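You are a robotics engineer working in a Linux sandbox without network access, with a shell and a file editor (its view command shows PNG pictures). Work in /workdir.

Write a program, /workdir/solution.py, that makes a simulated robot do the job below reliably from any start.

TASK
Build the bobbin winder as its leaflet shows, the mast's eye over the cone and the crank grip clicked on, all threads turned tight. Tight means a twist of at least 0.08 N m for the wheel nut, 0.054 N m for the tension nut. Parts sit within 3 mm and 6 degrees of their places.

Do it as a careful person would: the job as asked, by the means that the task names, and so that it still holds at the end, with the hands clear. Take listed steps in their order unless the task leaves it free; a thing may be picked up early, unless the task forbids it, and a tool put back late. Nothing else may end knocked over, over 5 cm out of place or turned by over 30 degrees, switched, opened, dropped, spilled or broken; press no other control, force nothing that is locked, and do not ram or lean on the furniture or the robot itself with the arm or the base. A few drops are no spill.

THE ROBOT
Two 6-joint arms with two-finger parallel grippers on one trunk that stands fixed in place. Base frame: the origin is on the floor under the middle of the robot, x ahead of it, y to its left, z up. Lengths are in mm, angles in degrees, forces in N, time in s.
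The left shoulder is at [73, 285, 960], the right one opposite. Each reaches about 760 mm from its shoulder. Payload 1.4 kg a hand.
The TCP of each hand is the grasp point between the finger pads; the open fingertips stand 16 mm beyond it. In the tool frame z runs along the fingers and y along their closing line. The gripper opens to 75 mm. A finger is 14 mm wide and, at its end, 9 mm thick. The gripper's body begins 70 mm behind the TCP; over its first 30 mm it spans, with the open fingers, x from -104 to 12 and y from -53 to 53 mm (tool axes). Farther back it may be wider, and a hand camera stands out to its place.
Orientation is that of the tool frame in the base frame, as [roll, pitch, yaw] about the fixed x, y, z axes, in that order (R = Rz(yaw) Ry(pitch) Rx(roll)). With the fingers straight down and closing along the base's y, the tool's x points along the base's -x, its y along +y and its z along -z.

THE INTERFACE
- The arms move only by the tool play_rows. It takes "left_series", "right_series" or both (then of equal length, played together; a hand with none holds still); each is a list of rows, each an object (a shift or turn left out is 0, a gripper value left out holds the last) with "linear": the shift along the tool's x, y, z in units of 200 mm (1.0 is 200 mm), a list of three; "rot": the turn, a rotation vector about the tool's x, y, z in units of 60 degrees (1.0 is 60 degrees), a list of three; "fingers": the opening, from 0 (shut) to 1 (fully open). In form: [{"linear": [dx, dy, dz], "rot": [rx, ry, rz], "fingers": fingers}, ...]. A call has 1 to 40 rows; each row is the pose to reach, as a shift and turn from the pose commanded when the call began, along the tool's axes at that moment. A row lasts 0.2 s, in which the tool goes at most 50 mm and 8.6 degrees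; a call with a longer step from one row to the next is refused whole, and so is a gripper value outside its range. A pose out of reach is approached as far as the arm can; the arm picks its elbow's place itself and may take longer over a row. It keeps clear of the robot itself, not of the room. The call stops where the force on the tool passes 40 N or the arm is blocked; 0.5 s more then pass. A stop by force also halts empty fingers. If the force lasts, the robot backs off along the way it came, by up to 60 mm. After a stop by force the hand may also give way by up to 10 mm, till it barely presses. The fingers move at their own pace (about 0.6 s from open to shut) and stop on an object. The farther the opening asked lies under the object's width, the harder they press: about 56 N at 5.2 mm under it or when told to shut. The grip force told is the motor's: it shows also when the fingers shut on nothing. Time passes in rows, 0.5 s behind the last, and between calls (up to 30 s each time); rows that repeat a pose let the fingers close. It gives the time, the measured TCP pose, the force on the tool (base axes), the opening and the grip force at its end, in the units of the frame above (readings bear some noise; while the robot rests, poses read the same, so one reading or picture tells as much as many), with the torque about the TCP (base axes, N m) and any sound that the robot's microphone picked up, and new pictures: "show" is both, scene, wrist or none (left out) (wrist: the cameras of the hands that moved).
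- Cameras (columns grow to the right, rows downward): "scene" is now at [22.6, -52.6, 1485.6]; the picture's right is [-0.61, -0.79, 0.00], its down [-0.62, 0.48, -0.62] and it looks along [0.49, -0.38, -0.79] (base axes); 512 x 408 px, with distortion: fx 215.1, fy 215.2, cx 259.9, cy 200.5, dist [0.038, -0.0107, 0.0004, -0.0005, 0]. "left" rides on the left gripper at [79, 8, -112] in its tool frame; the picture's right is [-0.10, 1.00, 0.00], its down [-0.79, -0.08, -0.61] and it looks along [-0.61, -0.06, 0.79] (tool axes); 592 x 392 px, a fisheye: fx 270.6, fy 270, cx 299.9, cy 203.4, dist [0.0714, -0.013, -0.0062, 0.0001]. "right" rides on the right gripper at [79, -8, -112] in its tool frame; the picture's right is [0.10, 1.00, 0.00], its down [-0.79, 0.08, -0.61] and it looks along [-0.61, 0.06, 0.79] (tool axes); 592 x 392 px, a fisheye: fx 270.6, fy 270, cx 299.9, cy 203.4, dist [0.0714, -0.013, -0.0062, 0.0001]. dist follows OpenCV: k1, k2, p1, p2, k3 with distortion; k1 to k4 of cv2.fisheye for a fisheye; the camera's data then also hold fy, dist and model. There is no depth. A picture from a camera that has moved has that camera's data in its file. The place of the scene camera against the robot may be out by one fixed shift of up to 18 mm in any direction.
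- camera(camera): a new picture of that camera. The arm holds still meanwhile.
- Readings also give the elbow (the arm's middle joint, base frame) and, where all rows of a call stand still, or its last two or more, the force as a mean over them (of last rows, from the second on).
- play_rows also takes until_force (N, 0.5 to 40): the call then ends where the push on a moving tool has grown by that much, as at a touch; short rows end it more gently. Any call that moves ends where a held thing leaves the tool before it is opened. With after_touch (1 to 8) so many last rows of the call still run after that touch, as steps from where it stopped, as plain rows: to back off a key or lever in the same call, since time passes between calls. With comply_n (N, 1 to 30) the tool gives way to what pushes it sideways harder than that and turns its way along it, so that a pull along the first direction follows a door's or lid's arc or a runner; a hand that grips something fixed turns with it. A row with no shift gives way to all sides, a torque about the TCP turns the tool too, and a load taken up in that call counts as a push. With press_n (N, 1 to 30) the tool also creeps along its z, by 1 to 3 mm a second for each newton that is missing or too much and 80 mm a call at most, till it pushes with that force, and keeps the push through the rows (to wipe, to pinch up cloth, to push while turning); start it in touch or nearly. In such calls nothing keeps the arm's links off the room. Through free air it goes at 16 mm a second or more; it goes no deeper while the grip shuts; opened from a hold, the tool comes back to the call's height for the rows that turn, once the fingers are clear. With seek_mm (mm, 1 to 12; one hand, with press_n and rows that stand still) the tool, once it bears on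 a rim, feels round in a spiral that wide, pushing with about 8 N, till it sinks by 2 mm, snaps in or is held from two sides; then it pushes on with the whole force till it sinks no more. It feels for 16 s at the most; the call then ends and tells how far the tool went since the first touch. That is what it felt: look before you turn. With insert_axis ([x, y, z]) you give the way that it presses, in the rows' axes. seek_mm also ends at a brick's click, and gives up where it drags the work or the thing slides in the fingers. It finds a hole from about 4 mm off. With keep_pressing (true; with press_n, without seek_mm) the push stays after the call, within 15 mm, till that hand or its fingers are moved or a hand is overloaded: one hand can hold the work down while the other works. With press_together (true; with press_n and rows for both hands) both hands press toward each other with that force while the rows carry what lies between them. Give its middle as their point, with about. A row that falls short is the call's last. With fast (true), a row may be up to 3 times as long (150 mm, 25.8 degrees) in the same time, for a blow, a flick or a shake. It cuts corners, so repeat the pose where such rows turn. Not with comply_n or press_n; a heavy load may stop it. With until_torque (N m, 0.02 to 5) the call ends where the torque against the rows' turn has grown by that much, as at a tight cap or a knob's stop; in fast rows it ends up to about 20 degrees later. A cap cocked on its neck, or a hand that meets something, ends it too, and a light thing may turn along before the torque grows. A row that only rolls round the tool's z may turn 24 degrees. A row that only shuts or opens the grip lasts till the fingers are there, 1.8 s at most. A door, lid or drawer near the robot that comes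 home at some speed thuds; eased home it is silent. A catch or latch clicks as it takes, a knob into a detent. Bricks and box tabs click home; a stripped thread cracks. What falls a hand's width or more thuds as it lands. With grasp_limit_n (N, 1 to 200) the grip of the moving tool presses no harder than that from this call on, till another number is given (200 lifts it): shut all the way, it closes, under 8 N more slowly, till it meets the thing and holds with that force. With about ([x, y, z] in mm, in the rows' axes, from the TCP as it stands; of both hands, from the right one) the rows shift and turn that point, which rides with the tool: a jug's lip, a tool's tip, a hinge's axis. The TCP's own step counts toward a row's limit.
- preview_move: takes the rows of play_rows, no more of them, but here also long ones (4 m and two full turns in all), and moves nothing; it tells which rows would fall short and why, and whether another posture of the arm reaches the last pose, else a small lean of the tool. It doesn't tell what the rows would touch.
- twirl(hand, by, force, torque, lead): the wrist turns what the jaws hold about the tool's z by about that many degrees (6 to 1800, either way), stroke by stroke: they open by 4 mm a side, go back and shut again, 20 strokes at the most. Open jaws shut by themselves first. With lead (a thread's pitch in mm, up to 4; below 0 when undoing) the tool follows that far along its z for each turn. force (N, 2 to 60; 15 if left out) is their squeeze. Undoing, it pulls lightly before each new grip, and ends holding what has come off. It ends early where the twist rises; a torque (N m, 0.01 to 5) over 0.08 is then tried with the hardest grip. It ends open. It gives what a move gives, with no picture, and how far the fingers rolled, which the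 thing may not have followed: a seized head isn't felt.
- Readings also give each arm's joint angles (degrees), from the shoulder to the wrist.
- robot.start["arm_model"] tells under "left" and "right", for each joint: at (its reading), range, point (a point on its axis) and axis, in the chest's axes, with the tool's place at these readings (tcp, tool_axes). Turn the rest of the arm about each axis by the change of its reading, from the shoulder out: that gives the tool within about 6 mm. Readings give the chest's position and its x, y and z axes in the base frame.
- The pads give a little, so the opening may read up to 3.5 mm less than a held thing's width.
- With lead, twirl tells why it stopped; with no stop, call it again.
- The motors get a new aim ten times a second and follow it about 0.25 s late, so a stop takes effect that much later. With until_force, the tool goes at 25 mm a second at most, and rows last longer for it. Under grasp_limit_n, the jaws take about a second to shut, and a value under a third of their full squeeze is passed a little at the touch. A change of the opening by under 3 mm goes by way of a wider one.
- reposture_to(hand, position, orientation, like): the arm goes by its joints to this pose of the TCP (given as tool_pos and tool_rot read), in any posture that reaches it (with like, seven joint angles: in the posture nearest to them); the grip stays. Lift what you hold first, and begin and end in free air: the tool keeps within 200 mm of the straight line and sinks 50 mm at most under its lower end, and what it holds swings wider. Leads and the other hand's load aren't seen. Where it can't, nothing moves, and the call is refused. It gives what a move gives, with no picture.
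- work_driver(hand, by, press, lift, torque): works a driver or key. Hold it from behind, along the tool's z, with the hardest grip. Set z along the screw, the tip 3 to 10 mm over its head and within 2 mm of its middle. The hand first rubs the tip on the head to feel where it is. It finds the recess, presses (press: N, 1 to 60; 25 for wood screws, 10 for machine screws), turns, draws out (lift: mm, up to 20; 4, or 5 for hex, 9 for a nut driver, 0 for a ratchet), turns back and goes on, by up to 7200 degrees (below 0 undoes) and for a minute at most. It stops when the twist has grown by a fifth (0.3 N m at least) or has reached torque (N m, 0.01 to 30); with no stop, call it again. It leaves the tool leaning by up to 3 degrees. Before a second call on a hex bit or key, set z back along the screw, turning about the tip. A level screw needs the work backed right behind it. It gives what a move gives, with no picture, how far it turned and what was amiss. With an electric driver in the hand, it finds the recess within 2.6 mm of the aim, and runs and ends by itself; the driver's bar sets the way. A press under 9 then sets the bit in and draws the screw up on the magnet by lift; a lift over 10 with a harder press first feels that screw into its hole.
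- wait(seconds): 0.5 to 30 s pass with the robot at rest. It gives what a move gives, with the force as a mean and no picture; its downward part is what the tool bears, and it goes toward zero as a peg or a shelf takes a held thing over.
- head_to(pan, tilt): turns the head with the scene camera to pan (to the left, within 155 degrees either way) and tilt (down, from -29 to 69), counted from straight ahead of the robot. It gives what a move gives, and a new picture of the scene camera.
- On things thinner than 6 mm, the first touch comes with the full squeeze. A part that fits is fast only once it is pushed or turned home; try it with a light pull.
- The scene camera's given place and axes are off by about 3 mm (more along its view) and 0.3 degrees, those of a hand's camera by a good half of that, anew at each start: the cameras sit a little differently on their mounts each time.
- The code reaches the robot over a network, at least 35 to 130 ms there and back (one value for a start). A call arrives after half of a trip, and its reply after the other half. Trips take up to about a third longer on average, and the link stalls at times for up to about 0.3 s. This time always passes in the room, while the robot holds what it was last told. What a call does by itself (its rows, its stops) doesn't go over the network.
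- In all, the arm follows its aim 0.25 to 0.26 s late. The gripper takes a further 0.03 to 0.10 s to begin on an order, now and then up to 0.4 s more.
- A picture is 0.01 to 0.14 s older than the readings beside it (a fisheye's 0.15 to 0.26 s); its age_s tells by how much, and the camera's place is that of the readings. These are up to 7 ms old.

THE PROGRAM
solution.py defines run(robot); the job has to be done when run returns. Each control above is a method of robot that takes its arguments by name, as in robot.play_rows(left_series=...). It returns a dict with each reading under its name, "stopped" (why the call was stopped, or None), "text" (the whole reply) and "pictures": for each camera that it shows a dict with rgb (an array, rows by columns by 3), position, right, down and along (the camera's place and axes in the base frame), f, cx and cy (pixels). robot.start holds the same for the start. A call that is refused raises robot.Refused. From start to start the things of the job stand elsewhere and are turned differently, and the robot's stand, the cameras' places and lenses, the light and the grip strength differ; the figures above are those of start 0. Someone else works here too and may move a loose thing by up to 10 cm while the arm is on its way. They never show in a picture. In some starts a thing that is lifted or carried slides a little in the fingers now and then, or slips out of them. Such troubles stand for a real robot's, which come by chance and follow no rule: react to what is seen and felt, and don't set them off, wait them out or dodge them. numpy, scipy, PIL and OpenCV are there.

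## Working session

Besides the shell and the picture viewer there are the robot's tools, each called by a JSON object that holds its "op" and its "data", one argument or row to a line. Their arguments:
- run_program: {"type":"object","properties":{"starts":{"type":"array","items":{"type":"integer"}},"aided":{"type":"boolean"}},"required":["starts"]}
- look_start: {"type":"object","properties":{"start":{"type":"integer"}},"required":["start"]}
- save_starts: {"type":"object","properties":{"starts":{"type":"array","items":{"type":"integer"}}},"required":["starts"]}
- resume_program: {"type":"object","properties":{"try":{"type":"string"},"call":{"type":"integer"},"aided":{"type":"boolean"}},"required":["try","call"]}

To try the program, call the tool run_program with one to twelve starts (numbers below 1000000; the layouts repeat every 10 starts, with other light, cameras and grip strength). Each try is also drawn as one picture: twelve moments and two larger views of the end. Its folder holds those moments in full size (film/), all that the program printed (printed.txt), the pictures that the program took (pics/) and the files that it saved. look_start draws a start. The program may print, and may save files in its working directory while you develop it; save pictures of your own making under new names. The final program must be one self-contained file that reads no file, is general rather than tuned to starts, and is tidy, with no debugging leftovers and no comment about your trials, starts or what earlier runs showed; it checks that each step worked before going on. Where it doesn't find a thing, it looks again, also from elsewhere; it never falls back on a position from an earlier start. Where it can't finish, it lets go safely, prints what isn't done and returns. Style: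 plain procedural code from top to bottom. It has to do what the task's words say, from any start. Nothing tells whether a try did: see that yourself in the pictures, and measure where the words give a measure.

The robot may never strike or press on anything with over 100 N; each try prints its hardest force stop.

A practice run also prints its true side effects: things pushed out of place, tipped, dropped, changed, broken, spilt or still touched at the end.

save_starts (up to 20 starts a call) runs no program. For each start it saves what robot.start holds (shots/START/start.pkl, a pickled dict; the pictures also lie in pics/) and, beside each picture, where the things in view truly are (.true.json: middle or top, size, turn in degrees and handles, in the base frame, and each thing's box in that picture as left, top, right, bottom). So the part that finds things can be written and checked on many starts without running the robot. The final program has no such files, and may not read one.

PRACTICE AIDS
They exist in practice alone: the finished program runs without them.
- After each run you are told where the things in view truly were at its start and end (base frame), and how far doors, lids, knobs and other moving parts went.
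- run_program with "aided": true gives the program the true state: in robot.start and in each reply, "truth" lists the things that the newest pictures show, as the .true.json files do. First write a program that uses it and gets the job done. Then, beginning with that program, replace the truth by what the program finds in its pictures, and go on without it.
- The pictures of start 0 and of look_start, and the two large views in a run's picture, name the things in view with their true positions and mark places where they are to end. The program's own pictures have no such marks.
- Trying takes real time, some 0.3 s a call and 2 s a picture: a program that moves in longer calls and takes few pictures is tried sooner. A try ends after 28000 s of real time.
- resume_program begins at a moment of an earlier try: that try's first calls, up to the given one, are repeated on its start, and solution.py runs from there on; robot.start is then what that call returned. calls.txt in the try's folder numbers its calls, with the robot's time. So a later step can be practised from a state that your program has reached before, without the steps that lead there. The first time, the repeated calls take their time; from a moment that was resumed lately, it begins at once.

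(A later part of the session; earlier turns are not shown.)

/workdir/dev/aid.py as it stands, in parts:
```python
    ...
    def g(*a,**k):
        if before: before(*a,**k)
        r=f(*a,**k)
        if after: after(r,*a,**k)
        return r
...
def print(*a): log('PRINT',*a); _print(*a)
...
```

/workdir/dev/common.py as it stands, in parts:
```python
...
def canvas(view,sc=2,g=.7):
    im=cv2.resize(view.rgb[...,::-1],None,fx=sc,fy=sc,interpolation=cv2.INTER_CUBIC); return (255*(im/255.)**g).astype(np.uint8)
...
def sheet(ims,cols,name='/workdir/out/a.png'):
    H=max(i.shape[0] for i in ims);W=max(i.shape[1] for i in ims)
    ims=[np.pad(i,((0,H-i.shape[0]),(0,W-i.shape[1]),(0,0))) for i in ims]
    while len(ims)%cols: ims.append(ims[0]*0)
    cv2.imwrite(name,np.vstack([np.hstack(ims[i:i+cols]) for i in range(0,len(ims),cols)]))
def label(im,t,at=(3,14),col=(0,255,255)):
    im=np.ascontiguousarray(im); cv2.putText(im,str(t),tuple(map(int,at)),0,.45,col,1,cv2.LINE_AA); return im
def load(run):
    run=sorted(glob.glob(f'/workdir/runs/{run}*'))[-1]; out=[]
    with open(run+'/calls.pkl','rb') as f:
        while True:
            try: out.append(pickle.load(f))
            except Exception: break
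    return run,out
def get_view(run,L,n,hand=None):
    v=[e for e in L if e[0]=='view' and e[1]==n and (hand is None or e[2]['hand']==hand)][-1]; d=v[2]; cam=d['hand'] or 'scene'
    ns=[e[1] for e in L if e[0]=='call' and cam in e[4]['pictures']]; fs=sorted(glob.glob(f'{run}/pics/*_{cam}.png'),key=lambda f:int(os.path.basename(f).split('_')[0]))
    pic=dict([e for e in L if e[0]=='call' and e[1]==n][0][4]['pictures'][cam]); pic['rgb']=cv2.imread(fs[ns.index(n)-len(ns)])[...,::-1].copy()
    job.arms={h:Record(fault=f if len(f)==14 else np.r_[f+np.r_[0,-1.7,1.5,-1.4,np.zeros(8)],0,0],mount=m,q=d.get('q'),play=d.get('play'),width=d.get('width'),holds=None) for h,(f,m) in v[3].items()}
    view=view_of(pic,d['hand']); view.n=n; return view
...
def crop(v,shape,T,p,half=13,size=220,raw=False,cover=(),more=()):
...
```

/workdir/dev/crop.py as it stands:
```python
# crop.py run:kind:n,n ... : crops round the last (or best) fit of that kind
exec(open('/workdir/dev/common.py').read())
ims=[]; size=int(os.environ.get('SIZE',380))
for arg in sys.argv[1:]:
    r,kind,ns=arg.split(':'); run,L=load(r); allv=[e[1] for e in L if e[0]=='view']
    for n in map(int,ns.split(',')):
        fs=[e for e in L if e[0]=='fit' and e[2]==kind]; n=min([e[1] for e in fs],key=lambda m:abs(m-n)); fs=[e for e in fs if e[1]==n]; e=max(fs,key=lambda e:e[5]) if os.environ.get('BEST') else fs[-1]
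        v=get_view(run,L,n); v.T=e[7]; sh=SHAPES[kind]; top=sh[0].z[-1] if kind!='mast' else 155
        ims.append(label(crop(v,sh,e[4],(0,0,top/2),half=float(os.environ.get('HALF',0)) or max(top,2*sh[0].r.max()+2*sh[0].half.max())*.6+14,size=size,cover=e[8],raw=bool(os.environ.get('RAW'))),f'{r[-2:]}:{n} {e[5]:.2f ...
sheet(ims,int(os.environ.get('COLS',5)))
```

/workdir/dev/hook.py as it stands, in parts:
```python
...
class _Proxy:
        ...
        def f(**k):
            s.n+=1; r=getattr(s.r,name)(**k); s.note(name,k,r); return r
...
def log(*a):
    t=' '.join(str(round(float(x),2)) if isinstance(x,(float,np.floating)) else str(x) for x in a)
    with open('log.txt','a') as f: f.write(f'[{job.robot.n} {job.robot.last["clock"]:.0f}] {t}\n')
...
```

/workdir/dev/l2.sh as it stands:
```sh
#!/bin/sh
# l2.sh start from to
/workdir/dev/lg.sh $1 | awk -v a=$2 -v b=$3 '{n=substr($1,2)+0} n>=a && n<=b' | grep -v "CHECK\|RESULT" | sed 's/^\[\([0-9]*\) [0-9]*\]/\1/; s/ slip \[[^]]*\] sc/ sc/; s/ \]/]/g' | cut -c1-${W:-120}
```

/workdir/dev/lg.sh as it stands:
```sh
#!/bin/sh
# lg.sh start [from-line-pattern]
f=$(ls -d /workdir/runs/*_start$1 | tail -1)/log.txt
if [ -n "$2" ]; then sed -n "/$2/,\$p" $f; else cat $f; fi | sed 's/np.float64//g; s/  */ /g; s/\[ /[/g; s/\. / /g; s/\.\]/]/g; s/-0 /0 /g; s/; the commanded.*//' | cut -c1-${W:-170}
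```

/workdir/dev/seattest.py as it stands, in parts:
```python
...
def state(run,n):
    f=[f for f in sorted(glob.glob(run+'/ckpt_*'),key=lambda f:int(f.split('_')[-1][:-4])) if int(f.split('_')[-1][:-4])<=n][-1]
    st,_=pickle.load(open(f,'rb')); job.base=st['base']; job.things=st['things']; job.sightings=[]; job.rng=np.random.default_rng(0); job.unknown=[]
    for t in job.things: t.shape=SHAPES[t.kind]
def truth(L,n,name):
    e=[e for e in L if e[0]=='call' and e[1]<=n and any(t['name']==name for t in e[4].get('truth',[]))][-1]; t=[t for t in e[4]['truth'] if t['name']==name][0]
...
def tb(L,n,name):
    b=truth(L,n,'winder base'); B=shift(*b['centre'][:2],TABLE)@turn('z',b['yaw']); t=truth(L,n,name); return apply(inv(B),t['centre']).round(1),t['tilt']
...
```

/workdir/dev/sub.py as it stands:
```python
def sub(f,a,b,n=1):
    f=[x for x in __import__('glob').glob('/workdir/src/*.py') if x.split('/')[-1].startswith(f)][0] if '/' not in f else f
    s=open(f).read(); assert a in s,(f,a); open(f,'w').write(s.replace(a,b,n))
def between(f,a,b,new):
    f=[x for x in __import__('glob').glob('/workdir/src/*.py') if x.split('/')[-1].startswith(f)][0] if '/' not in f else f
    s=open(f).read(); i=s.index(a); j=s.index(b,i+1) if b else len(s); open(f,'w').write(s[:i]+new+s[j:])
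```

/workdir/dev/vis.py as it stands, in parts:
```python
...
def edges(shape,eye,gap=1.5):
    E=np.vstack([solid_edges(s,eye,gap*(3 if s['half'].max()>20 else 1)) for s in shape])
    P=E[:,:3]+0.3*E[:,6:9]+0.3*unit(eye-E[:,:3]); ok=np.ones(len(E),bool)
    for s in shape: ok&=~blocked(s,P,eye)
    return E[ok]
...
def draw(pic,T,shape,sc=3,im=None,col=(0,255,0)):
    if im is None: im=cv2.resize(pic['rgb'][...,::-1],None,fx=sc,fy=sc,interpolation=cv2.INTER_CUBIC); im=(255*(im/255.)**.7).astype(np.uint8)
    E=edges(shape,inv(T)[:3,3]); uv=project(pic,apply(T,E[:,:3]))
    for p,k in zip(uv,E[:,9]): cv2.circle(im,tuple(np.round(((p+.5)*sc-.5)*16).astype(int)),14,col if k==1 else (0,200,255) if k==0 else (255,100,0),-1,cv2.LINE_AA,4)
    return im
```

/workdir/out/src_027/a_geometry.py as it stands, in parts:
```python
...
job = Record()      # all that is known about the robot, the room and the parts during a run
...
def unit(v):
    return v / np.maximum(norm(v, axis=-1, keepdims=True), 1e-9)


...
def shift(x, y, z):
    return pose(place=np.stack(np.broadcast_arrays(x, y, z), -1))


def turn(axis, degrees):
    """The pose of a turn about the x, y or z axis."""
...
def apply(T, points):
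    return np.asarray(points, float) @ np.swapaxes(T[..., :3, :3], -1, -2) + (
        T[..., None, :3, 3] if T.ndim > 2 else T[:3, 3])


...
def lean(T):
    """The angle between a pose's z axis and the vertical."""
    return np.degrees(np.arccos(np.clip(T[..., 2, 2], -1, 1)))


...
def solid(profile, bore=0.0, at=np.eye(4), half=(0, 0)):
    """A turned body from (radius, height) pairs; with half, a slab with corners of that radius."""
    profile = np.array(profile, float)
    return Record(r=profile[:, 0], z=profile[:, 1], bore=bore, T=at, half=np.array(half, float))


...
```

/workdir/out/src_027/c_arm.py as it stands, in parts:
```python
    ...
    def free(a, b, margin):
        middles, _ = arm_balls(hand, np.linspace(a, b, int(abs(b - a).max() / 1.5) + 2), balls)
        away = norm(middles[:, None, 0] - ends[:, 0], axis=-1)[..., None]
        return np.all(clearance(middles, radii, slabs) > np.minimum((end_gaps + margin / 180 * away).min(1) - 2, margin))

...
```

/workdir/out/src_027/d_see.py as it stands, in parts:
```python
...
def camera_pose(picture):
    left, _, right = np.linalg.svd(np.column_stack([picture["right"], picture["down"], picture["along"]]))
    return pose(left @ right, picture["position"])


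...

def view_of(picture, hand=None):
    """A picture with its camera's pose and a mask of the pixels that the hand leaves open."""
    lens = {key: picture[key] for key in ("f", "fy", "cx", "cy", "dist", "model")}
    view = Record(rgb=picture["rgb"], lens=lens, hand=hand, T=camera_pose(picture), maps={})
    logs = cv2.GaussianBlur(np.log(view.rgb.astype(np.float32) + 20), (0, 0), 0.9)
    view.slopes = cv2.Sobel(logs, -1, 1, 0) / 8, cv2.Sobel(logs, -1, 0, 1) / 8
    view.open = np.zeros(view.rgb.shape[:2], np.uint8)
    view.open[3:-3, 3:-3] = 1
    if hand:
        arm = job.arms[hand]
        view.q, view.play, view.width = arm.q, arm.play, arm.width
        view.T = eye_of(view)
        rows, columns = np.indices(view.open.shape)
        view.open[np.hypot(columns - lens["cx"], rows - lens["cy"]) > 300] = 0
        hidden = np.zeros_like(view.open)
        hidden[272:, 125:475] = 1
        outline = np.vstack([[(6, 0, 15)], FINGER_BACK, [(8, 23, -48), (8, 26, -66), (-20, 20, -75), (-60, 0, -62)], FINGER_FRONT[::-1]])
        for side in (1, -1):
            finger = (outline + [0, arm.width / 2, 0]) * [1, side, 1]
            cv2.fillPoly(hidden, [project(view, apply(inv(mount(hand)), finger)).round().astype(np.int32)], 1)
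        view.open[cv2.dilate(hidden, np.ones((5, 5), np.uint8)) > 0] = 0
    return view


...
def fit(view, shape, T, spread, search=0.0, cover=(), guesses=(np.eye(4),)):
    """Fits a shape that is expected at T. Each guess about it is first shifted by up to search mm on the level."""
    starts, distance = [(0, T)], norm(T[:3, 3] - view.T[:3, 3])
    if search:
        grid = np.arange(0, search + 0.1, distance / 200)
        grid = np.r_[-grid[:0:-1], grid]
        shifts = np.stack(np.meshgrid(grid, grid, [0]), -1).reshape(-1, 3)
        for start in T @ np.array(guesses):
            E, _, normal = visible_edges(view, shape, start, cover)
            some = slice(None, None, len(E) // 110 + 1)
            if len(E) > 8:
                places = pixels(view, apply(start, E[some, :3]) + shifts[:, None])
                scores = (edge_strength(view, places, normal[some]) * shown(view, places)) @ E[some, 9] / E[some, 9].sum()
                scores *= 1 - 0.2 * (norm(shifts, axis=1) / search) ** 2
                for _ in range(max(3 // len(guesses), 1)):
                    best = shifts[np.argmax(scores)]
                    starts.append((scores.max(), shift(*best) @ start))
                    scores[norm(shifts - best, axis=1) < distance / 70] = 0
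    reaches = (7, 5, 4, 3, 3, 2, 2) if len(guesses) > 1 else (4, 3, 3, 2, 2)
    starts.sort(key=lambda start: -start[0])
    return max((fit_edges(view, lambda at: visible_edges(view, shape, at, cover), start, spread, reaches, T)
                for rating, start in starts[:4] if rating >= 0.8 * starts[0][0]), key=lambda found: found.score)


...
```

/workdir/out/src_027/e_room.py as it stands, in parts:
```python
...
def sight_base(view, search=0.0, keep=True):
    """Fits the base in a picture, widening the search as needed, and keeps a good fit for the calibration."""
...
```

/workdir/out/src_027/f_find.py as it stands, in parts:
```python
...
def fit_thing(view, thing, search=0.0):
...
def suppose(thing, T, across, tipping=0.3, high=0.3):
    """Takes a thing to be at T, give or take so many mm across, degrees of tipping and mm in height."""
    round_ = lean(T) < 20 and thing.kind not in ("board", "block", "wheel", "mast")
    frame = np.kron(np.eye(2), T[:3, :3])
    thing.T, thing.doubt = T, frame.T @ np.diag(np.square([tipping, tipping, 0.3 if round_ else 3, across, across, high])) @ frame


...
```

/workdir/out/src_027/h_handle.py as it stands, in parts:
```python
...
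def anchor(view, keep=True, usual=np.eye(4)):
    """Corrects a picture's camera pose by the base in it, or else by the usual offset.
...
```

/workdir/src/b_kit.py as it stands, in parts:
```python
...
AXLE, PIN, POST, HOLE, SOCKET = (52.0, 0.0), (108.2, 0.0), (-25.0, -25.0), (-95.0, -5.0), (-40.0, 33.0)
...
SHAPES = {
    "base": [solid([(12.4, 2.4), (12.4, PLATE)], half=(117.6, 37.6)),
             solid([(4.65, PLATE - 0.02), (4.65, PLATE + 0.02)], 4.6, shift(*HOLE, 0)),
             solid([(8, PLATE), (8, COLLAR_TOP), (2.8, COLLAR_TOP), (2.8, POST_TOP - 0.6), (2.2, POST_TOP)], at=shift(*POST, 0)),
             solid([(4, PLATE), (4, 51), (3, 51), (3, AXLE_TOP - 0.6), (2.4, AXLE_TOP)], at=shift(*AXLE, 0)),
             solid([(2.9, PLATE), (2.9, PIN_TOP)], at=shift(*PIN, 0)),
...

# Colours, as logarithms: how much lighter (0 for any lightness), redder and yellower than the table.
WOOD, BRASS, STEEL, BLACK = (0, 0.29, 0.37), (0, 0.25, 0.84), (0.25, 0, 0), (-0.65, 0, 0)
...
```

```bash
cd /workdir; W=150 dev/l2.sh 85 649 800
```

```text
649 seated True 1 seen [0 0.4 1.1] true [-0.5 1.5 0 0]
649 STEP cone 0
654 see cone insp 0.67 0.7 [1 1.5 1.4]
654 pick cone right tilt 50 at [-5 5 61]
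657 see cone pick 0.64 0.74 [-2.8 -0.8 0.8]
660 see cone pick 0.67 0.68 [-1.8 1.5 0.4]
663 see cone pick 0.65 0.64 [-0.3 0.5 0.3]
666 picked w 31.0 sc 0.59 slip [0.6 0.5 0 -0.8 0.5 -0.2] err [2.6 4.2 -1.2 0]
666 work yaw 140.0 stroke 0.0 tilt 50
669 near [1.9 -2.1 13.3] true [1 4.3 13.5 1] sc 0.54 0.85
671 touch [0 0.2 -16.4] true [-1.2 6.4 -16.5 1] sc 0.55 0.84
673 touch [-1.8 0.1 -34.7] true [-2.6 6.4 -34.5 1] sc 0.55 0.83
675 touch [-2.3 5.2 -42.6] true [-3.3 9.9 -42.5 2] sc 0.51 0.85
675 cone lowered False
675 withdraw
683 PRINT Trying the cone again: the cone didn't go on
684 takeover moved [0 -0.1 -0.1 0.4 0.1 0.1] 1.0
688 STEP cone 1
688 work yaw 140.0 stroke 0.0 tilt 50
693 near [-0.3 -1.5 16.2] true [-1.2 5 8.5 1] sc 0.38 0.86
695 touch [-1.1 1.7 -16] true [-1.2 6.4 -24.5 0] sc 0.4 0.85
697 touch [1 -3.6 -37.8] true [-0.5 2.9 -45.5 1] sc 0.45 0.83
699 touch [0.1 0.1 -52.1] true [-0.5 5.7 -59.5 1] sc 0.39 0.85
701 touch [-0.9 -1 -59.1] true [-1.2 5 -66.5 1] sc 0.4 0.77
703 touch [-1 1.2 -58.7] true [-1.2 5 -66.5 1] sc 0.41 0.8
703 cone lowered False
703 withdraw
713 PRINT Trying the cone again: the cone didn't go on
714 takeover moved [0 -0.2 0.6 -0.2 0 0] 1.2
721 laid cone [538 -154 740] err [5.1 7.6 0.5 0]
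726 STEP cone 2
729 see cone insp 0.71 0.69 [9.2 1.8 0.3]
729 pick cone left tilt 50 at [0 7 78]
732 see cone pick 0.61 0.72 [1.6 0.8 0.7]
734 see cone pick 0.62 0.79 [1.3 1.3 -0.3]
737 see cone pick 0.65 0.77 [-0.8 -0.5 -0.4]
741 see cone pick 0.48 0.77 [1.2 1.6 -0.2]
745 PRINT Trying the cone again: the cone has left the hand
746 TEXT stopped in row 1 (left hand): the held thing left the tool
751 STEP cone 3
756 see cone insp 0.2 0.26 [-7.8 -5.8 -0.1]
759 see cone insp 0.22 0.24 [-0.1 -2.4 0.1]
759 FIND AGAIN cone
762 find cone True 1 [-0.8 1.5 0.4 0]
762 pick cone left tilt 50 at [0 7 78]
767 see cone pick 0.67 0.72 [0.8 0.5 0.5]
770 see cone pick 0.63 0.77 [1.6 1.4 -0.3]
773 picked w 28.3 sc 0.62 slip [-1.3 -0.7 0 0.5 -1.6 -0.3] err [-2.2 -1.7 0.5 1]
773 work yaw 160.0 stroke 0.0 tilt 49
776 near [-0.6 -0.5 13.3] true [-0.5 0.1 14.5 2] sc 0.54 0.7
778 touch [-1.8 -1.3 -16.3] true [-1.2 -0.7 -16.5 1] sc 0.62 0.88
780 touch [2.1 1.1 -35.5] true [1 1.5 -35.5 0] sc 0.62 0.6
782 touch [-0.1 -0.2 -52.4] true [-0.5 0.1 -51.5 1] sc 0.58 0.86
784 touch [0.3 -0.6 -62.2] true [-0.5 0.1 -62.5 2] sc 0.64 0.86
786 touch [0.6 -0.4 -67.2] true [0.2 0.8 -66.5 1] sc 0.67 0.87
786 cone lowered True
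790 seated True 1 seen [-0.1 -1 0.6] true [-0.5 0.1 0.5 0]
790 STEP mast 0
799 inspect mast True [-3.1 2.7 0.5 92]
799 PRINT Trying the mast again: no hand can bring the mast to its place
```

```bash
cd /workdir; grep -h "pick cone" runs/02[4-7]_*/log.txt | awk '{print $5,$7,$9,$10,$11,$12}' | tr '\n' ';'; SIZE=330 HALF=70 COLS=4 python dev/crop.py 027_start85:cone:657,663,671,693 027_start82:cone:770,778 027_start83:cone:663,728
```

```text
right 20 [-2. 3. 62.] ;left 50 [ 0. 7. 78.];left 40 [-0. 6. 62.] ;left 40 [ 0. 6. 62.];left 40 [-0. 6. 62.] ;left 60 [-1. 8. 76.] ;left 5 [-0. 1. 62.] ;left 15 [-2. 1. 62.] ;right 55 [-6. 4. 77.] ;left 50 [ 1. 7. 78.];left 15 [ 0. 2. 62.];right 30 [-3. 3. 62.] ;right 30 [-4. 3. 62.] ;right 40 [-4. 4. 62.] ;left 55 [-0. 7. 77.] ;right -30 [ 4. 1. 62.];right -30 [ 4. 1. 62.];right -30 [ 4. 1. 62.];right 36 [-1. 5. 62.] ;left 60 [-2. 8. 76.] ;right 50 [-5. 5. 61.] ;left 50 [ 0. 7. 78.];left 50 [ 0. 7. 78.];right 15 [-2. 0. 62.] ;
```

View /workdir/out/a.png

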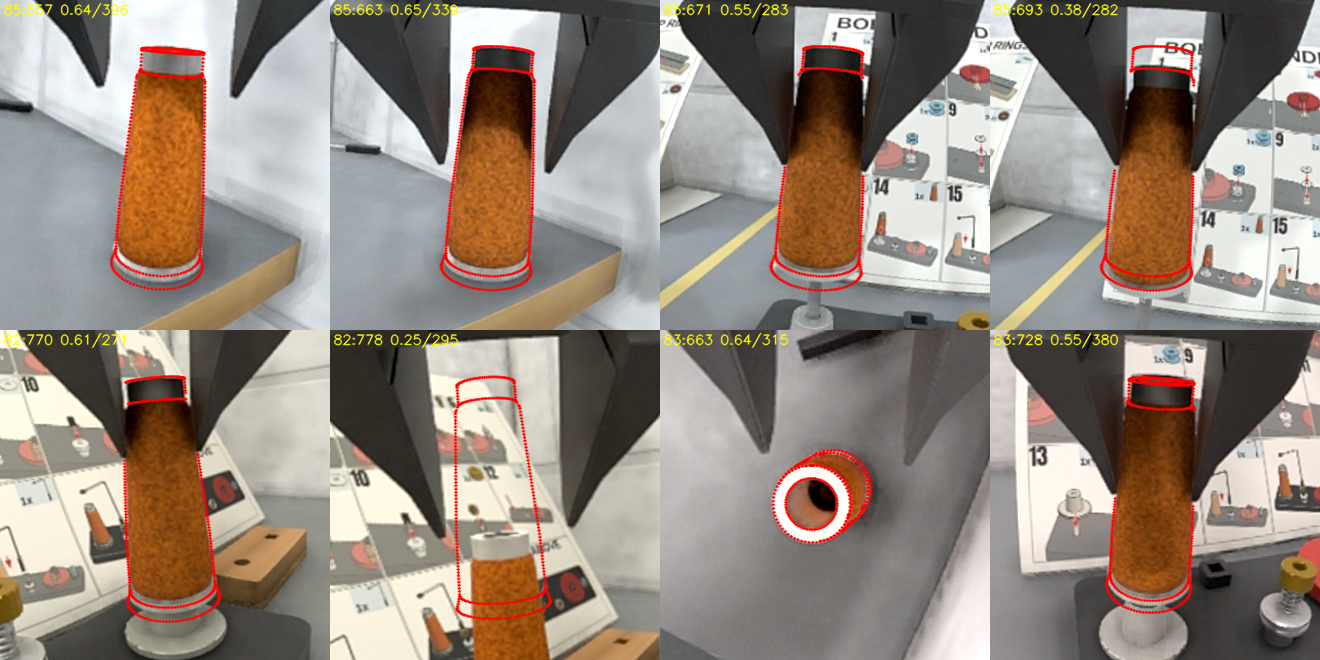

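```bash
cd /workdir; W=150 dev/l2.sh 82 778 882; echo; W=150 dev/l2.sh 84 691 830;  echo; W=150 dev/l2.sh 87 637 760
```

```text
778 seated True 1 seen [1.7 1.6 0] true [-3.2 -2.5 0.5 0]
778 STEP mast 0
789 inspect mast True [-1.7 -1.7 -1.2 92]
789 pick mast right tilt -32 at [4 -7 84]
792 see mast pick 0.48 0.93 [-0.7 1.5 1.7]
795 see mast pick 0.61 0.92 [-0.5 -0.8 0.2]
800 picked w 2.0 sc 0.66 slip [0.1 -0.2 -3.3 0.5 0.2 -1.5] err [-3 -1.6 0.3 92]
800 work yaw 180.0 stroke 0.0 tilt 60
803 near [-1.8 -2.3 17.6] true [-2.8 -3.1 15.4 1] sc 0.78 0.69
805 near [-0.4 -2.8 6.2] true [-1.6 -2.7 5.3 2] sc 0.71 0.72
806 in? False [0.4 2.2 -0.4]
807 touch [1.1 1.2 1] true [-0.3 2.8 0.2 1] sc 0.7 0.69
808 rub [-0.1 0.5] 2.0 [3.2 0.4 1.1]
808 in? False [3.2 0.4 1.1]
809 rub [-2 0.2] 2.7 [2.7 0.4 1.2]
809 in? False [2.7 0.4 1.2]
809 withdraw
814 near [0.3 0.2 14.4] true [-1.1 1 14 1] sc 0.64 0.68
816 in? False [0.4 2.8 -1.5]
817 touch [1.1 2.5 1.6] true [-2.6 4.4 0.2 1] sc 0.69 0.56
818 rub [-0.3 0] 2.2 [3.5 -0.5 1.6]
818 in? False [3.5 -0.5 1.6]
819 rub [-2.4 0.3] 2.9 [0 0.6 1.6]
819 in? False [0 0.6 1.6]
819 withdraw
824 near [-2 -2 12.4] true [-4.2 -0.7 13.2 1] sc 0.71 0.72
826 in? False [0 2.3 -1.4]
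827 touch [-0.2 2.2 0.2] true [-3.2 4.3 -0.1 1] sc 0.72 0.72
828 rub [-0.3 -0.5] 2.4 [0.3 5.8 -13.3]
828 in? True [0.3 5.8 -13.3]
831 push 4 [-0.2 2 -24.4]
832 touch [-0.2 0.9 -24.3] true [-0.3 -0.6 -23.8 1] sc 0.72 0.64
832 lowered True
844 FIND AGAIN mast
845 takeover moved [0.1 0.2 -0.5 0.3 0 -0.1] 1.7
858 find mast True 4 [211.6 128.1 47.5 2]
858 seated False 3 seen [-102.4 -101.9 -3] true [109.1 26.2 44.5 2]
863 STEP mast 1
867 takeover moved [-0.1 -0.2 0.5 -0.3 0.2 0.1] 1.0
872 inspect mast False [217.1 128.4 46.9 2]
872 FIND AGAIN mast
881 PRINT Trying the mast again: something holds the left arm back

691 seated True 2 seen [0.4 0.9 0] true [1.7 1.5 0.5 0]
691 STEP mast 0
700 inspect mast True [0.6 1.7 -0.3 92]
700 pick mast left tilt 43 at [2 -6 111]
703 see mast pick 0.7 0.89 [-0.9 -1.3 0.1]
707 see mast pick 0.61 0.9 [2 1.6 -0.6]
709 see mast pick 0.64 0.88 [-1.5 -0.2 -0.1]
714 picked w 2.1 sc 0.45 slip [-0.1 -0.1 -0.3 0.1 -0.1 1.3] err [-0.1 2.2 -0.9 93]
714 work yaw 0.0 stroke 0.0 tilt -50
717 near [2.1 0.3 13.8] true [2.5 -1.2 15.5 1] sc 0.48 0.78
719 near [2.1 -2.4 6.5] true [1.9 -3.5 7.9 2] sc 0.47 0.87
720 in? False [-1.2 -0.2 -1]
721 touch [-1.2 1.2 -0.9] true [-1.2 -0.1 1.1 2] sc 0.51 0.86
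722 rub [-0.3 0.4] 2.0 [0.5 0.2 -0.3]
722 in? False [0.5 0.2 -0.3]
723 rub [-0.6 0.2] 2.7 [0.1 0.3 -0.3]
723 in? False [0.1 0.3 -0.3]
723 withdraw
728 near [-3.1 -0.1 13.9] true [-1.9 -3.2 14.7 2] sc 0.48 0.86
730 in? False [-1.7 -0.3 -1.3]
731 touch [0 -0.3 -0.3] true [1.2 -3.7 1.1 1] sc 0.49 0.87
732 rub [-0.3 0.4] 2.2 [-0.6 0.9 0]
732 in? False [-0.6 0.9 0]
733 rub [0.1 -0.1] 2.9 [0.3 0.5 -0.1]
733 in? False [0.3 0.5 -0.1]
733 withdraw
738 near [-0.8 -0.5 13.1] true [0.4 -0.9 15.8 2] sc 0.35 0.88
741 push 4 [-1.9 0.3 -3.4]
741 in? False [-1.9 0.3 -3.4]
742 touch [-2.1 1.2 1.9] true [-1 0 0.8 2] sc 0.42 0.85
743 rub [0.1 0.2] 2.4 [-1.1 1.6 2.5]
743 in? False [-1.1 1.6 2.5]
744 rub [0.8 -0.8] 3.1 [-0.4 0.2 2.4]
744 in? False [-0.4 0.2 2.4]
744 withdraw
749 near [0.6 1.7 11.9] true [1.9 0.2 15.2 1] sc 0.45 0.87
751 in? True [-2 -4 -10.4]
754 push 4 [-0.5 -3.7 -27.2]
755 touch [1 -2.6 -28.5] true [1.4 -3.2 -24.1 2] sc 0.48 0.82
755 lowered True
765 FIND AGAIN mast
772 takeover moved [-0.1 0.2 -0.5 0.3 0 0] 2.9
775 takeover moved [0.1 -0.2 0.5 -0.3 -0.1 -0.1] 2.6
786 find mast False 7 
816 find mast False 17 
816 PRINT The mast shows poorly in its place, and nowhere else.
816 seated True 3 seen [0 0 0] true [-1.7 -1.3 -1 2]
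822 eye True 0.0
824 END cpu 148.24

637 seated True 1 seen [-0.4 0.4 1] true [-0.2 0.3 0.5 0]
637 STEP mast 0
646 inspect mast True [-0.9 -1 -1.7 92]
646 pick mast right tilt 15 at [-21 -25 155]
649 see mast pick 0.63 0.9 [1.5 -0.1 -1.4]
651 see mast pick 0.54 0.86 [-0.4 0 -1.1]
656 picked w 2.3 sc 0.59 slip [0.3 -0.2 2.2 0.2 0.7 -0.1] err [-0.7 -0.3 -2.3 92]
664 laid mast [494 -421 746] err [0.9 1.6 0.9 92]
673 inspect mast True [0.5 0.9 -0.8 92]
673 pick mast right tilt 43 at [4 -5 64]
676 see mast pick 0.8 0.85 [0.4 0.7 0.8]
679 see mast pick 0.65 0.83 [-0.5 1.7 0.6]
684 picked w 2.2 sc 0.62 slip [-0.2 0.2 0.4 -0.1 -0.1 0.3] err [-0.8 0.9 -1 93]
684 work yaw 90.0 stroke 0.0 tilt -50
687 near [-0.7 0.3 15.1] true [3.8 1.9 15.2 1] sc 0.39 0.6
689 near [0.4 -1 5] true [2.4 -0.2 6 1] sc 0.38 0.55
690 in? False [-0.8 1.5 -0.6]
691 touch [0.1 1.9 0.5] true [1.5 2.7 1.4 1] sc 0.37 0.56
692 rub [-0.1 -0.1] 2.0 [1.7 4.5 -8.9]
692 in? True [1.7 4.5 -8.9]
695 push 3 [-0.8 2.8 -19.3]
696 touch [1.6 2 -18.6] true [2.2 4.3 -18.5 3] sc 0.31 0.7
698 push 4 [1.2 1.7 -23.4]
699 touch [0.4 2 -24.5] true [0.2 3.7 -23.3 2] sc 0.29 0.68
699 lowered True
706 seated True 2 seen [-0.1 0.3 -0.1] true [1.1 -0.7 -0.6 2]
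712 eye False 90.0
715 STEP mast 1
715 pick mast right tilt 50 at [3 6 86]
718 see mast pick 0.56 0.64 [3.3 3.1 0]
720 see mast pick 0.57 0.69 [-1 0.3 0.7]
723 see mast pick 0.57 0.7 [-1 -0.6 0]
726 see mast pick 0.59 0.65 [-0.5 -0.5 0.3]
730 picked w 2.1 sc 0.6 slip [0.5 0.6 1.1 -0.9 0.8 0.3] err [-0.1 1.2 -0.9 2]
730 work yaw -0.0 stroke 0.0 tilt 50
733 near [2.6 -0.9 14.2] true [4.2 -2.5 14 1] sc 0.55 0.75
735 near [0.3 -0.7 5.5] true [2 -1.2 6 1] sc 0.6 0.71
736 in? False [-1.2 2.6 -1.4]
737 touch [0.1 3.1 -0.7] true [2.6 2.1 -0.6 2] sc 0.55 0.71
738 rub [-0.1 -0.4] 2.0 [1.2 -0.4 -5.1]
738 in? True [1.2 -0.4 -5.1]
742 push 4 [0.1 -0.5 -24.3]
743 touch [-0.6 -2.2 -23.9] true [1.4 -2.3 -24.2 1] sc 0.58 0.67
743 lowered True
747 seated True 1 seen [0 0 -0.2] true [0.6 -0.1 0.3 1]
753 eye True 0.0
755 END cpu 133.14
```

```bash
cd /workdir; cat dev/pics.py | head -20; python - <<'E'
exec(open('/workdir/dev/seattest.py').read().split("if __name__")[0])
ims=[]
for r,lo,hi,yaw in (('027_start82',833,844,180),('027_start84',756,765,0)):
    run,L=load(r); state(run,lo); ns=[e[1] for e in L if e[0]=='view' and lo<=e[1]<=hi]; print(r,ns)
    for n in ns:
        v=get_view(run,L,n); f=sight_base(v,keep=False); anchor(v,False); T=job.base.T@shift(*SOCKET,6)@turn('z',yaw)
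        im=canvas(v,1.,.7); draw(im,v,SHAPES['mast'],T,1.,(0,0,255),r=5); ims.append(label(im[::-1,::-1],f'{n} base {f.score:.2f}/{f.count}'))
        print([(round(e[5],2),e[6]) for e in L if e[0]=='fit' and e[1]==n and e[2]=='mast'])
sheet(ims,3)
E
```

```text
# pics.py run:n,n ... : raw pictures with the last held fit
exec(open('/workdir/dev/common.py').read())
ims=[]; sc=float(os.environ.get('SC',1))
for arg in sys.argv[1:]:
    r,ns=arg.split(':'); run,L=load(r); allv=[e[1] for e in L if e[0]=='view']
    for n in map(int,ns.split(',')):
        n=min(allv,key=lambda m:abs(m-n)); v=get_view(run,L,n); im=canvas(v,sc,.8); txt=''
        fs=[e for e in L if e[0]=='fit' and e[1]==n and isinstance(e[2],str)]; best={}
        for e in fs:
            if e[2] not in best or e[5]>=best[e[2]][5]: best[e[2]]=e
        for (k,e),col in zip(best.items(),[(0,255,0),(0,0,255),(255,255,0),(255,0,255)]*5):
            v.T=e[7]; txt+=f' {k} {e[5]:.2f}/{e[6]}'
            if not os.environ.get('RAW'): draw(im,v,SHAPES[k],e[4],sc,col,e[8],9)
        ims.append(label(im[::-1,::-1] if os.environ.get('FLIP') else im,f'{r[-2:]}:{n}{txt}'))
sheet(ims,int(os.environ.get('COLS',3)))
027_start82 [836, 841, 844]
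[(np.float64(0.35), 231), (np.float64(0.36), 234), (np.float64(0.34), 232), (np.float64(0.31), 241), (np.float64(0.3), 251), (np.float64(0.32), 254), (np.float64(0.31), 265), (np.float64(0.33), 260), (np.float64(0.34), 267)]
[(np.float64(0.34), 281), (np.float64(0.35), 285), (np.float64(0.47), 295), (np.float64(0.34), 301), (np.float64(0.32), 307), (np.float64(0.36), 313), (np.float64(0.35), 323), (np.float64(0.34), 325), (np.float64(0.31), 341)]
[(np.float64(0.43), 284), (np.float64(0.38), 289), (np.float64(0.4), 296), (np.float64(0.38), 301), (np.float64(0.35), 305), (np.float64(0.33), 310), (np.float64(0.34), 320), (np.float64(0.31), 327), (np.float64(0.31), 339)]
027_start84 [759, 762, 765]
[(np.float64(0.4), 276), (np.float64(0.36), 292), (np.float64(0.33), 296), (np.float64(0.32), 306), (np.float64(0.29), 308), (np.float64(0.28), 319), (np.float64(0.28), 322), (np.float64(0.25), 330), (np.float64(0.23), 343)]
[(np.float64(0.4), 270), (np.float64(0.38), 286), (np.float64(0.41), 294), (np.float64(0.48), 301), (np.float64(0.35), 306), (np.float64(0.4), 310), (np.float64(0.39), 316), (np.float64(0.33), 327), (np.float64(0.33), 339)]
[(np.float64(0.26), 201), (np.float64(0.31), 208), (np.float64(0.32), 212), (np.float64(0.29), 217), (np.float64(0.25), 236), (np.float64(0.26), 249), (np.float64(0.26), 258), (np.float64(0.25), 266), (np.float64(0.25), 274)]
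```

View /workdir/out/a.png

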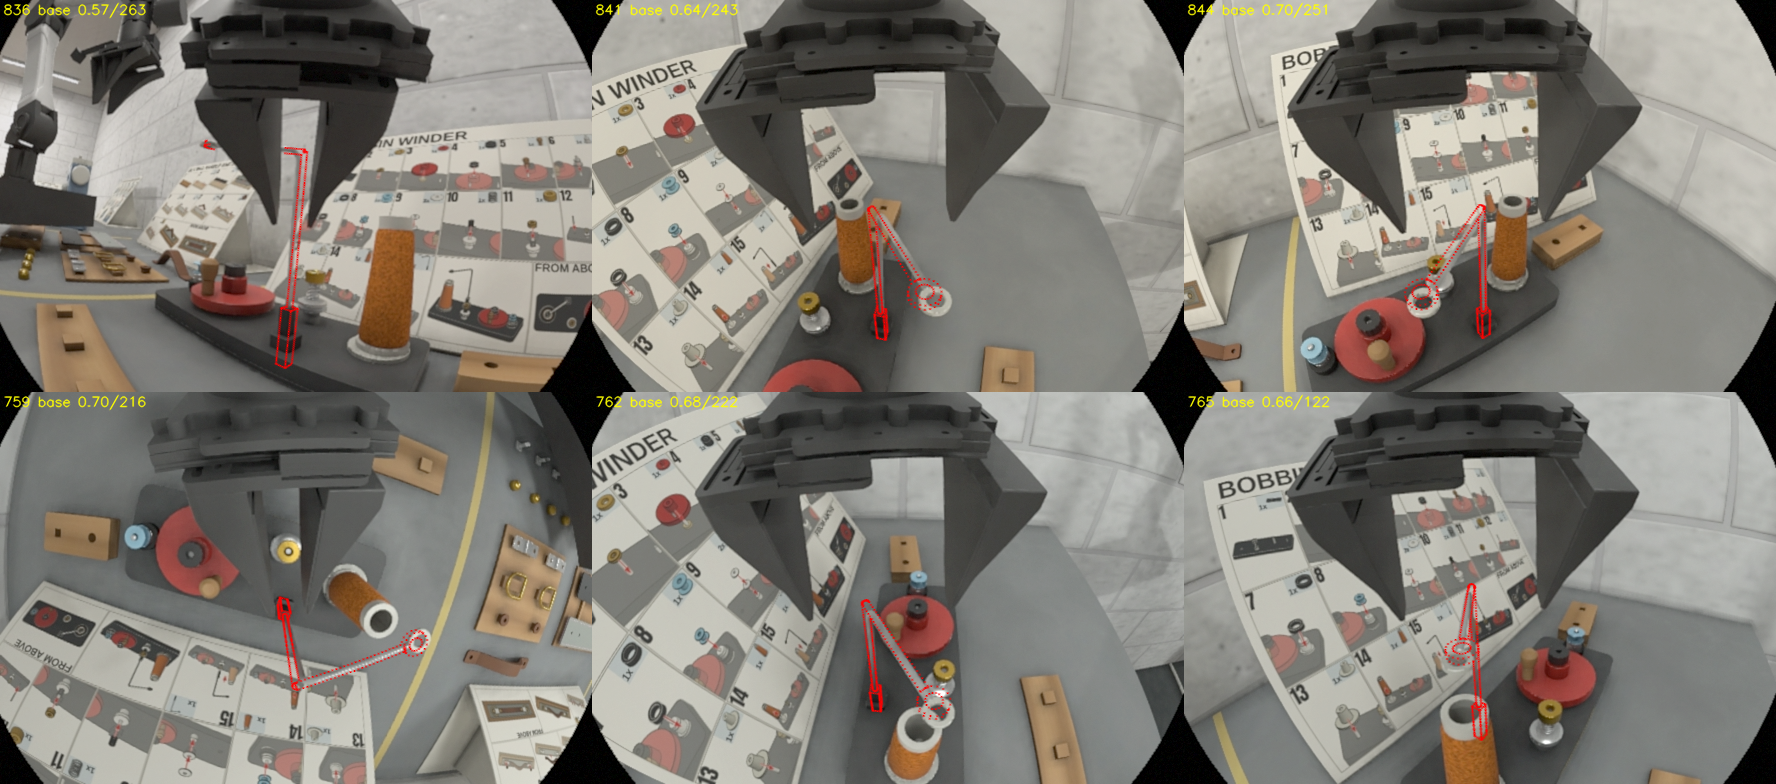

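```bash
cd /workdir; python - <<'E'
exec(open('dev/sub.py').read())
sub('b','''# Colours, as logarithms''','''WINDING = [solid([(18.5, 5.5), (17.55, 30), (15.4, 60), (13.75, 83.7), (12.4, 86.2)])]      # the cone's orange thread

# Colours, as logarithms''')
sub('d','''def view_of(picture, hand=None):
    """A picture with its camera's pose and a mask of the pixels that the hand leaves open."""
    lens = {key: picture[key] for key in ("f", "fy", "cx", "cy", "dist", "model")}
    view = Record(rgb=picture["rgb"], lens=lens, hand=hand, T=camera_pose(picture), maps={})
    logs = cv2.GaussianBlur(np.log(view.rgb.astype(np.float32) + 20), (0, 0), 0.9)
    view.slopes = cv2.Sobel(logs, -1, 1, 0) / 8, cv2.Sobel(logs, -1, 0, 1) / 8
''','''def slopes_of(image):
    logs = cv2.GaussianBlur(np.log(image.astype(np.float32) + 20), (0, 0), 0.9)
    return cv2.Sobel(logs, -1, 1, 0) / 8, cv2.Sobel(logs, -1, 0, 1) / 8


def only_orange(view):
    """The view of how orange things are, in which light and shade make no edges."""
    r, _, b = np.moveaxis(view.rgb.astype(np.float32), 2, 0)
    image = np.dstack([60 + 250 * np.clip((r - b) / (r + b + 15), 0, 0.75), 150 + 0 * r, 150 + 0 * r])
    return Record(**{**vars(view), "rgb": image, "slopes": slopes_of(image)})


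def view_of(picture, hand=None):
    """A picture with its camera's pose and a mask of the pixels that the hand leaves open."""
    lens = {key: picture[key] for key in ("f", "fy", "cx", "cy", "dist", "model")}
    view = Record(rgb=picture["rgb"], slopes=slopes_of(picture["rgb"]), lens=lens, hand=hand, T=camera_pose(picture), maps={})
''')
sub('d','''    starts, distance = [(0, T)], norm(T[:3, 3] - view.T[:3, 3])
''','''    starts, distance = [(0, T)], norm(T[:3, 3] - view.T[:3, 3])
    reaches = (7, 5, 4, 3, 3, 2, 2) if len(guesses) > 1 else (4, 3, 3, 2, 2)
    if shape is SHAPES["cone"] and norm((T - view.T)[:2, 3]) > 0.35 * distance:
        view, shape, reaches = only_orange(view), WINDING, (9, 6, 4, 3, 2, 2)
''')
sub('d','''    reaches = (7, 5, 4, 3, 3, 2, 2) if len(guesses) > 1 else (4, 3, 3, 2, 2)
    starts.sort''','''    starts.sort''')
E
cat > dev/conetest3.py <<'E'
exec(open('/workdir/dev/seattest.py').read().split("if __name__")[0])
import re
ims=[]
for run in sorted(glob.glob('/workdir/runs/02[4-7]_*')):
    lines=open(run+'/log.txt').read().split('\n')
    if not any('pick cone' in l for l in lines): continue
    run,L=load(run.split('/')[-1]); looks=[]
    for l in lines:
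        if not l.startswith('['): continue
        n=int(l[1:].split()[0])
        if 'pick cone' in l: looks=[]; tilt=l.split()[6]
        elif 'see cone pick' in l: looks.append(n)
        elif ' pick ' in l and 'see' not in l: looks=[]
        elif '  near' in l and looks:
            state(run,n); cone=[t for t in job.things if t.kind=='cone'][0]; out=[]
            v=get_view(run,L,n); cone.T=None; anchor(v,False); c,_=tb(L,n,'winding cone'); true_in_cam=apply(inv(v.T)@job.base.T,c); R=(inv(job.base.T)@v.T)[:3,:3]
            m=looks[-1]; e=[e for e in L if e[0]=='fit' and e[2]=='cone' and e[1]==m][-1]; w=get_view(run,L,m); w.T=e[7]
            suppose(cone,e[3],1.5); f=fit_thing(w,cone,3); ray=unit(true_in_cam)
            old=apply(inv(w.T)@e[4],(0,0,47.5))-true_in_cam; new=apply(inv(w.T)@f.T,(0,0,47.5))-true_in_cam
            T=v.T@inv(w.T)@f.T; g=fit(v,cone.shape,T,(1,1,.1,2,2,2)); free=apply(inv(v.T)@g.T,(0,0,47.5))-true_in_cam
            print(run[-2:],n,'tilt',tilt,'old',(R@old).round(1),round(e[5],2),'new',(R@new).round(1),round(f.score,2),round(f.colour,2),'along',round(new@ray,1),'| free',(R@free).round(1),round(g.score,2),round(free@ray,1),'lean',round(float(lean(inv(job.base.T)@g.T)),1))
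            ims.append(label(crop(w,WINDING,f.T,(0,0,45),half=66,size=300),f'{run[-2:]}:{m}')); looks=[]
sheet(ims[:18],6)
E
python dev/conetest3.py
```

```text
Traceback (most recent call last):
  File "/workdir/dev/conetest3.py", line 18, in <module>
    suppose(cone,e[3],1.5); f=fit_thing(w,cone,3); ray=unit(true_in_cam)
                              ~~~~~~~~~^^^^^^^^^^
  File "/workdir/src/f_find.py", line 74, in fit_thing
    found.colour = likeness(sample(tints(view), covered), thing.kind).mean() if len(covered) else 0.0
                                   ~~~~~^^^^^^
  File "/workdir/src/f_find.py", line 18, in tints
    table = shown(view, uv) & on_bench(at_height(view, uv, TABLE), 15).reshape(uv.shape[:2])
                              ~~~~~~~~^^^^^^^^^^^^^^^^^^^^^^^^^^^^^^^^
  File "/workdir/src/f_find.py", line 7, in on_bench
    x, y = np.moveaxis(apply(inv(job.bench), points)[..., :2], -1, 0)
                                 ^^^^^^^^^
AttributeError: 'types.SimpleNamespace' object has no attribute 'bench'
```

```bash
cd /workdir; python - <<'E'
exec(open('dev/sub.py').read())
sub('/workdir/dev/seattest.py',"job.unknown=[]\n","job.unknown=[]\n    for k in ('bench','leaflet','wall','room'): setattr(job,k,st[k])\n")
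E
python dev/conetest3.py
```

```text
70 1053 tilt 20 old [ 0.6 -0.9  1.1] 0.67 new [ 0.1  2.4 -0.9] 0.61 0.63 along 2.4 | free [-0.5  3.  -1.5] 0.57 3.3 lean 0.6
74 888 tilt 60 old [-0.2 -0.6  0.2] 0.64 new [ 0.4 -0.1  0.3] 0.72 0.73 along 0.2 | free [ 0.2 -0.8 -0.1] 0.71 -0.4 lean 0.5
74 1092 tilt 5 old [-0.8  0.3  1.5] 0.66 new [ 0.9 -0.6  0.2] 0.6 0.54 along 0.5 | free [ 0.8 -0.9 -0.1] 0.57 0.8 lean 1.1
76 879 tilt 50 old [-4.5  2.4 -4.3] 0.61 new [-1.7  3.1 -5. ] 0.63 0.76 along 0.3 | free [-1.9  0.5 -4.7] 0.22 -0.6 lean 0.6
76 1071 tilt 15 old [-1.4  0.   2.1] 0.61 new [1.5 1.  0.2] 0.51 0.65 along 1.1 | free [ 2.1  1.1 -0.3] 0.49 1.9 lean 1.0
78 1095 tilt 30 old [-0.6 -1.5  0.8] 0.63 new [-0.2  1.4 -0.3] 0.6 0.72 along 1.4 | free [ 0.4  1.3 -0.2] 0.52 1.3 lean 0.4
78 1293 tilt 30 old [-0.  -0.7 -0.1] 0.6 new [ 2.   1.5 -1.3] 0.63 0.72 along 2.7 | free [ 1.5  1.8 -1.1] 0.52 2.6 lean 0.6
81 665 tilt 40 old [-0.7  1.2 -0.8] 0.6 new [-0.7  4.  -0.1] 0.52 0.73 along 3.8 | free [ 0.3  3.1 -0.3] 0.56 3.0 lean 0.3
82 744 tilt 55 old [3.7 3.7 1. ] 0.64 new [-1.5  1.   1.4] 0.7 0.76 along 0.5 | free [-0.6 -0.2  1. ] 0.69 0.4 lean 0.1
83 724 tilt 36 old [-0.3 -4.8  1.4] 0.54 new [1.2 0.6 0.9] 0.58 0.75 along 0.5 | free [ 0.3 -0.4  0.6] 0.56 -0.6 lean 1.0
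84 674 tilt 60 old [ 1.8 -1.1  0.3] 0.67 new [ 2.2 -0.7  0.4] 0.67 0.76 along 1.2 | free [ 2.2 -0.8  1.1] 0.69 1.0 lean 0.2
85 669 tilt 50 old [ 1.  -6.1  0. ] 0.65 new [-0.1 -0.7  0.7] 0.6 0.68 along -0.8 | free [-0.2 -0.5  0.4] 0.63 -0.6 lean 0.2
85 776 tilt 50 old [-0.7  0.8 -1.7] 0.63 new [ 0.4  2.9 -2.4] 0.66 0.77 along 3.4 | free [ 1.2  2.6 -1.6] 0.69 3.2 lean 2.8
87 623 tilt 15 old [-0.1  1.1 -0.2] 0.66 new [ 1.4 -2.  -2.7] 0.57 0.66 along 3.6 | free [ 0.8 -2.3 -1.6] 0.53 2.9 lean 0.8
```

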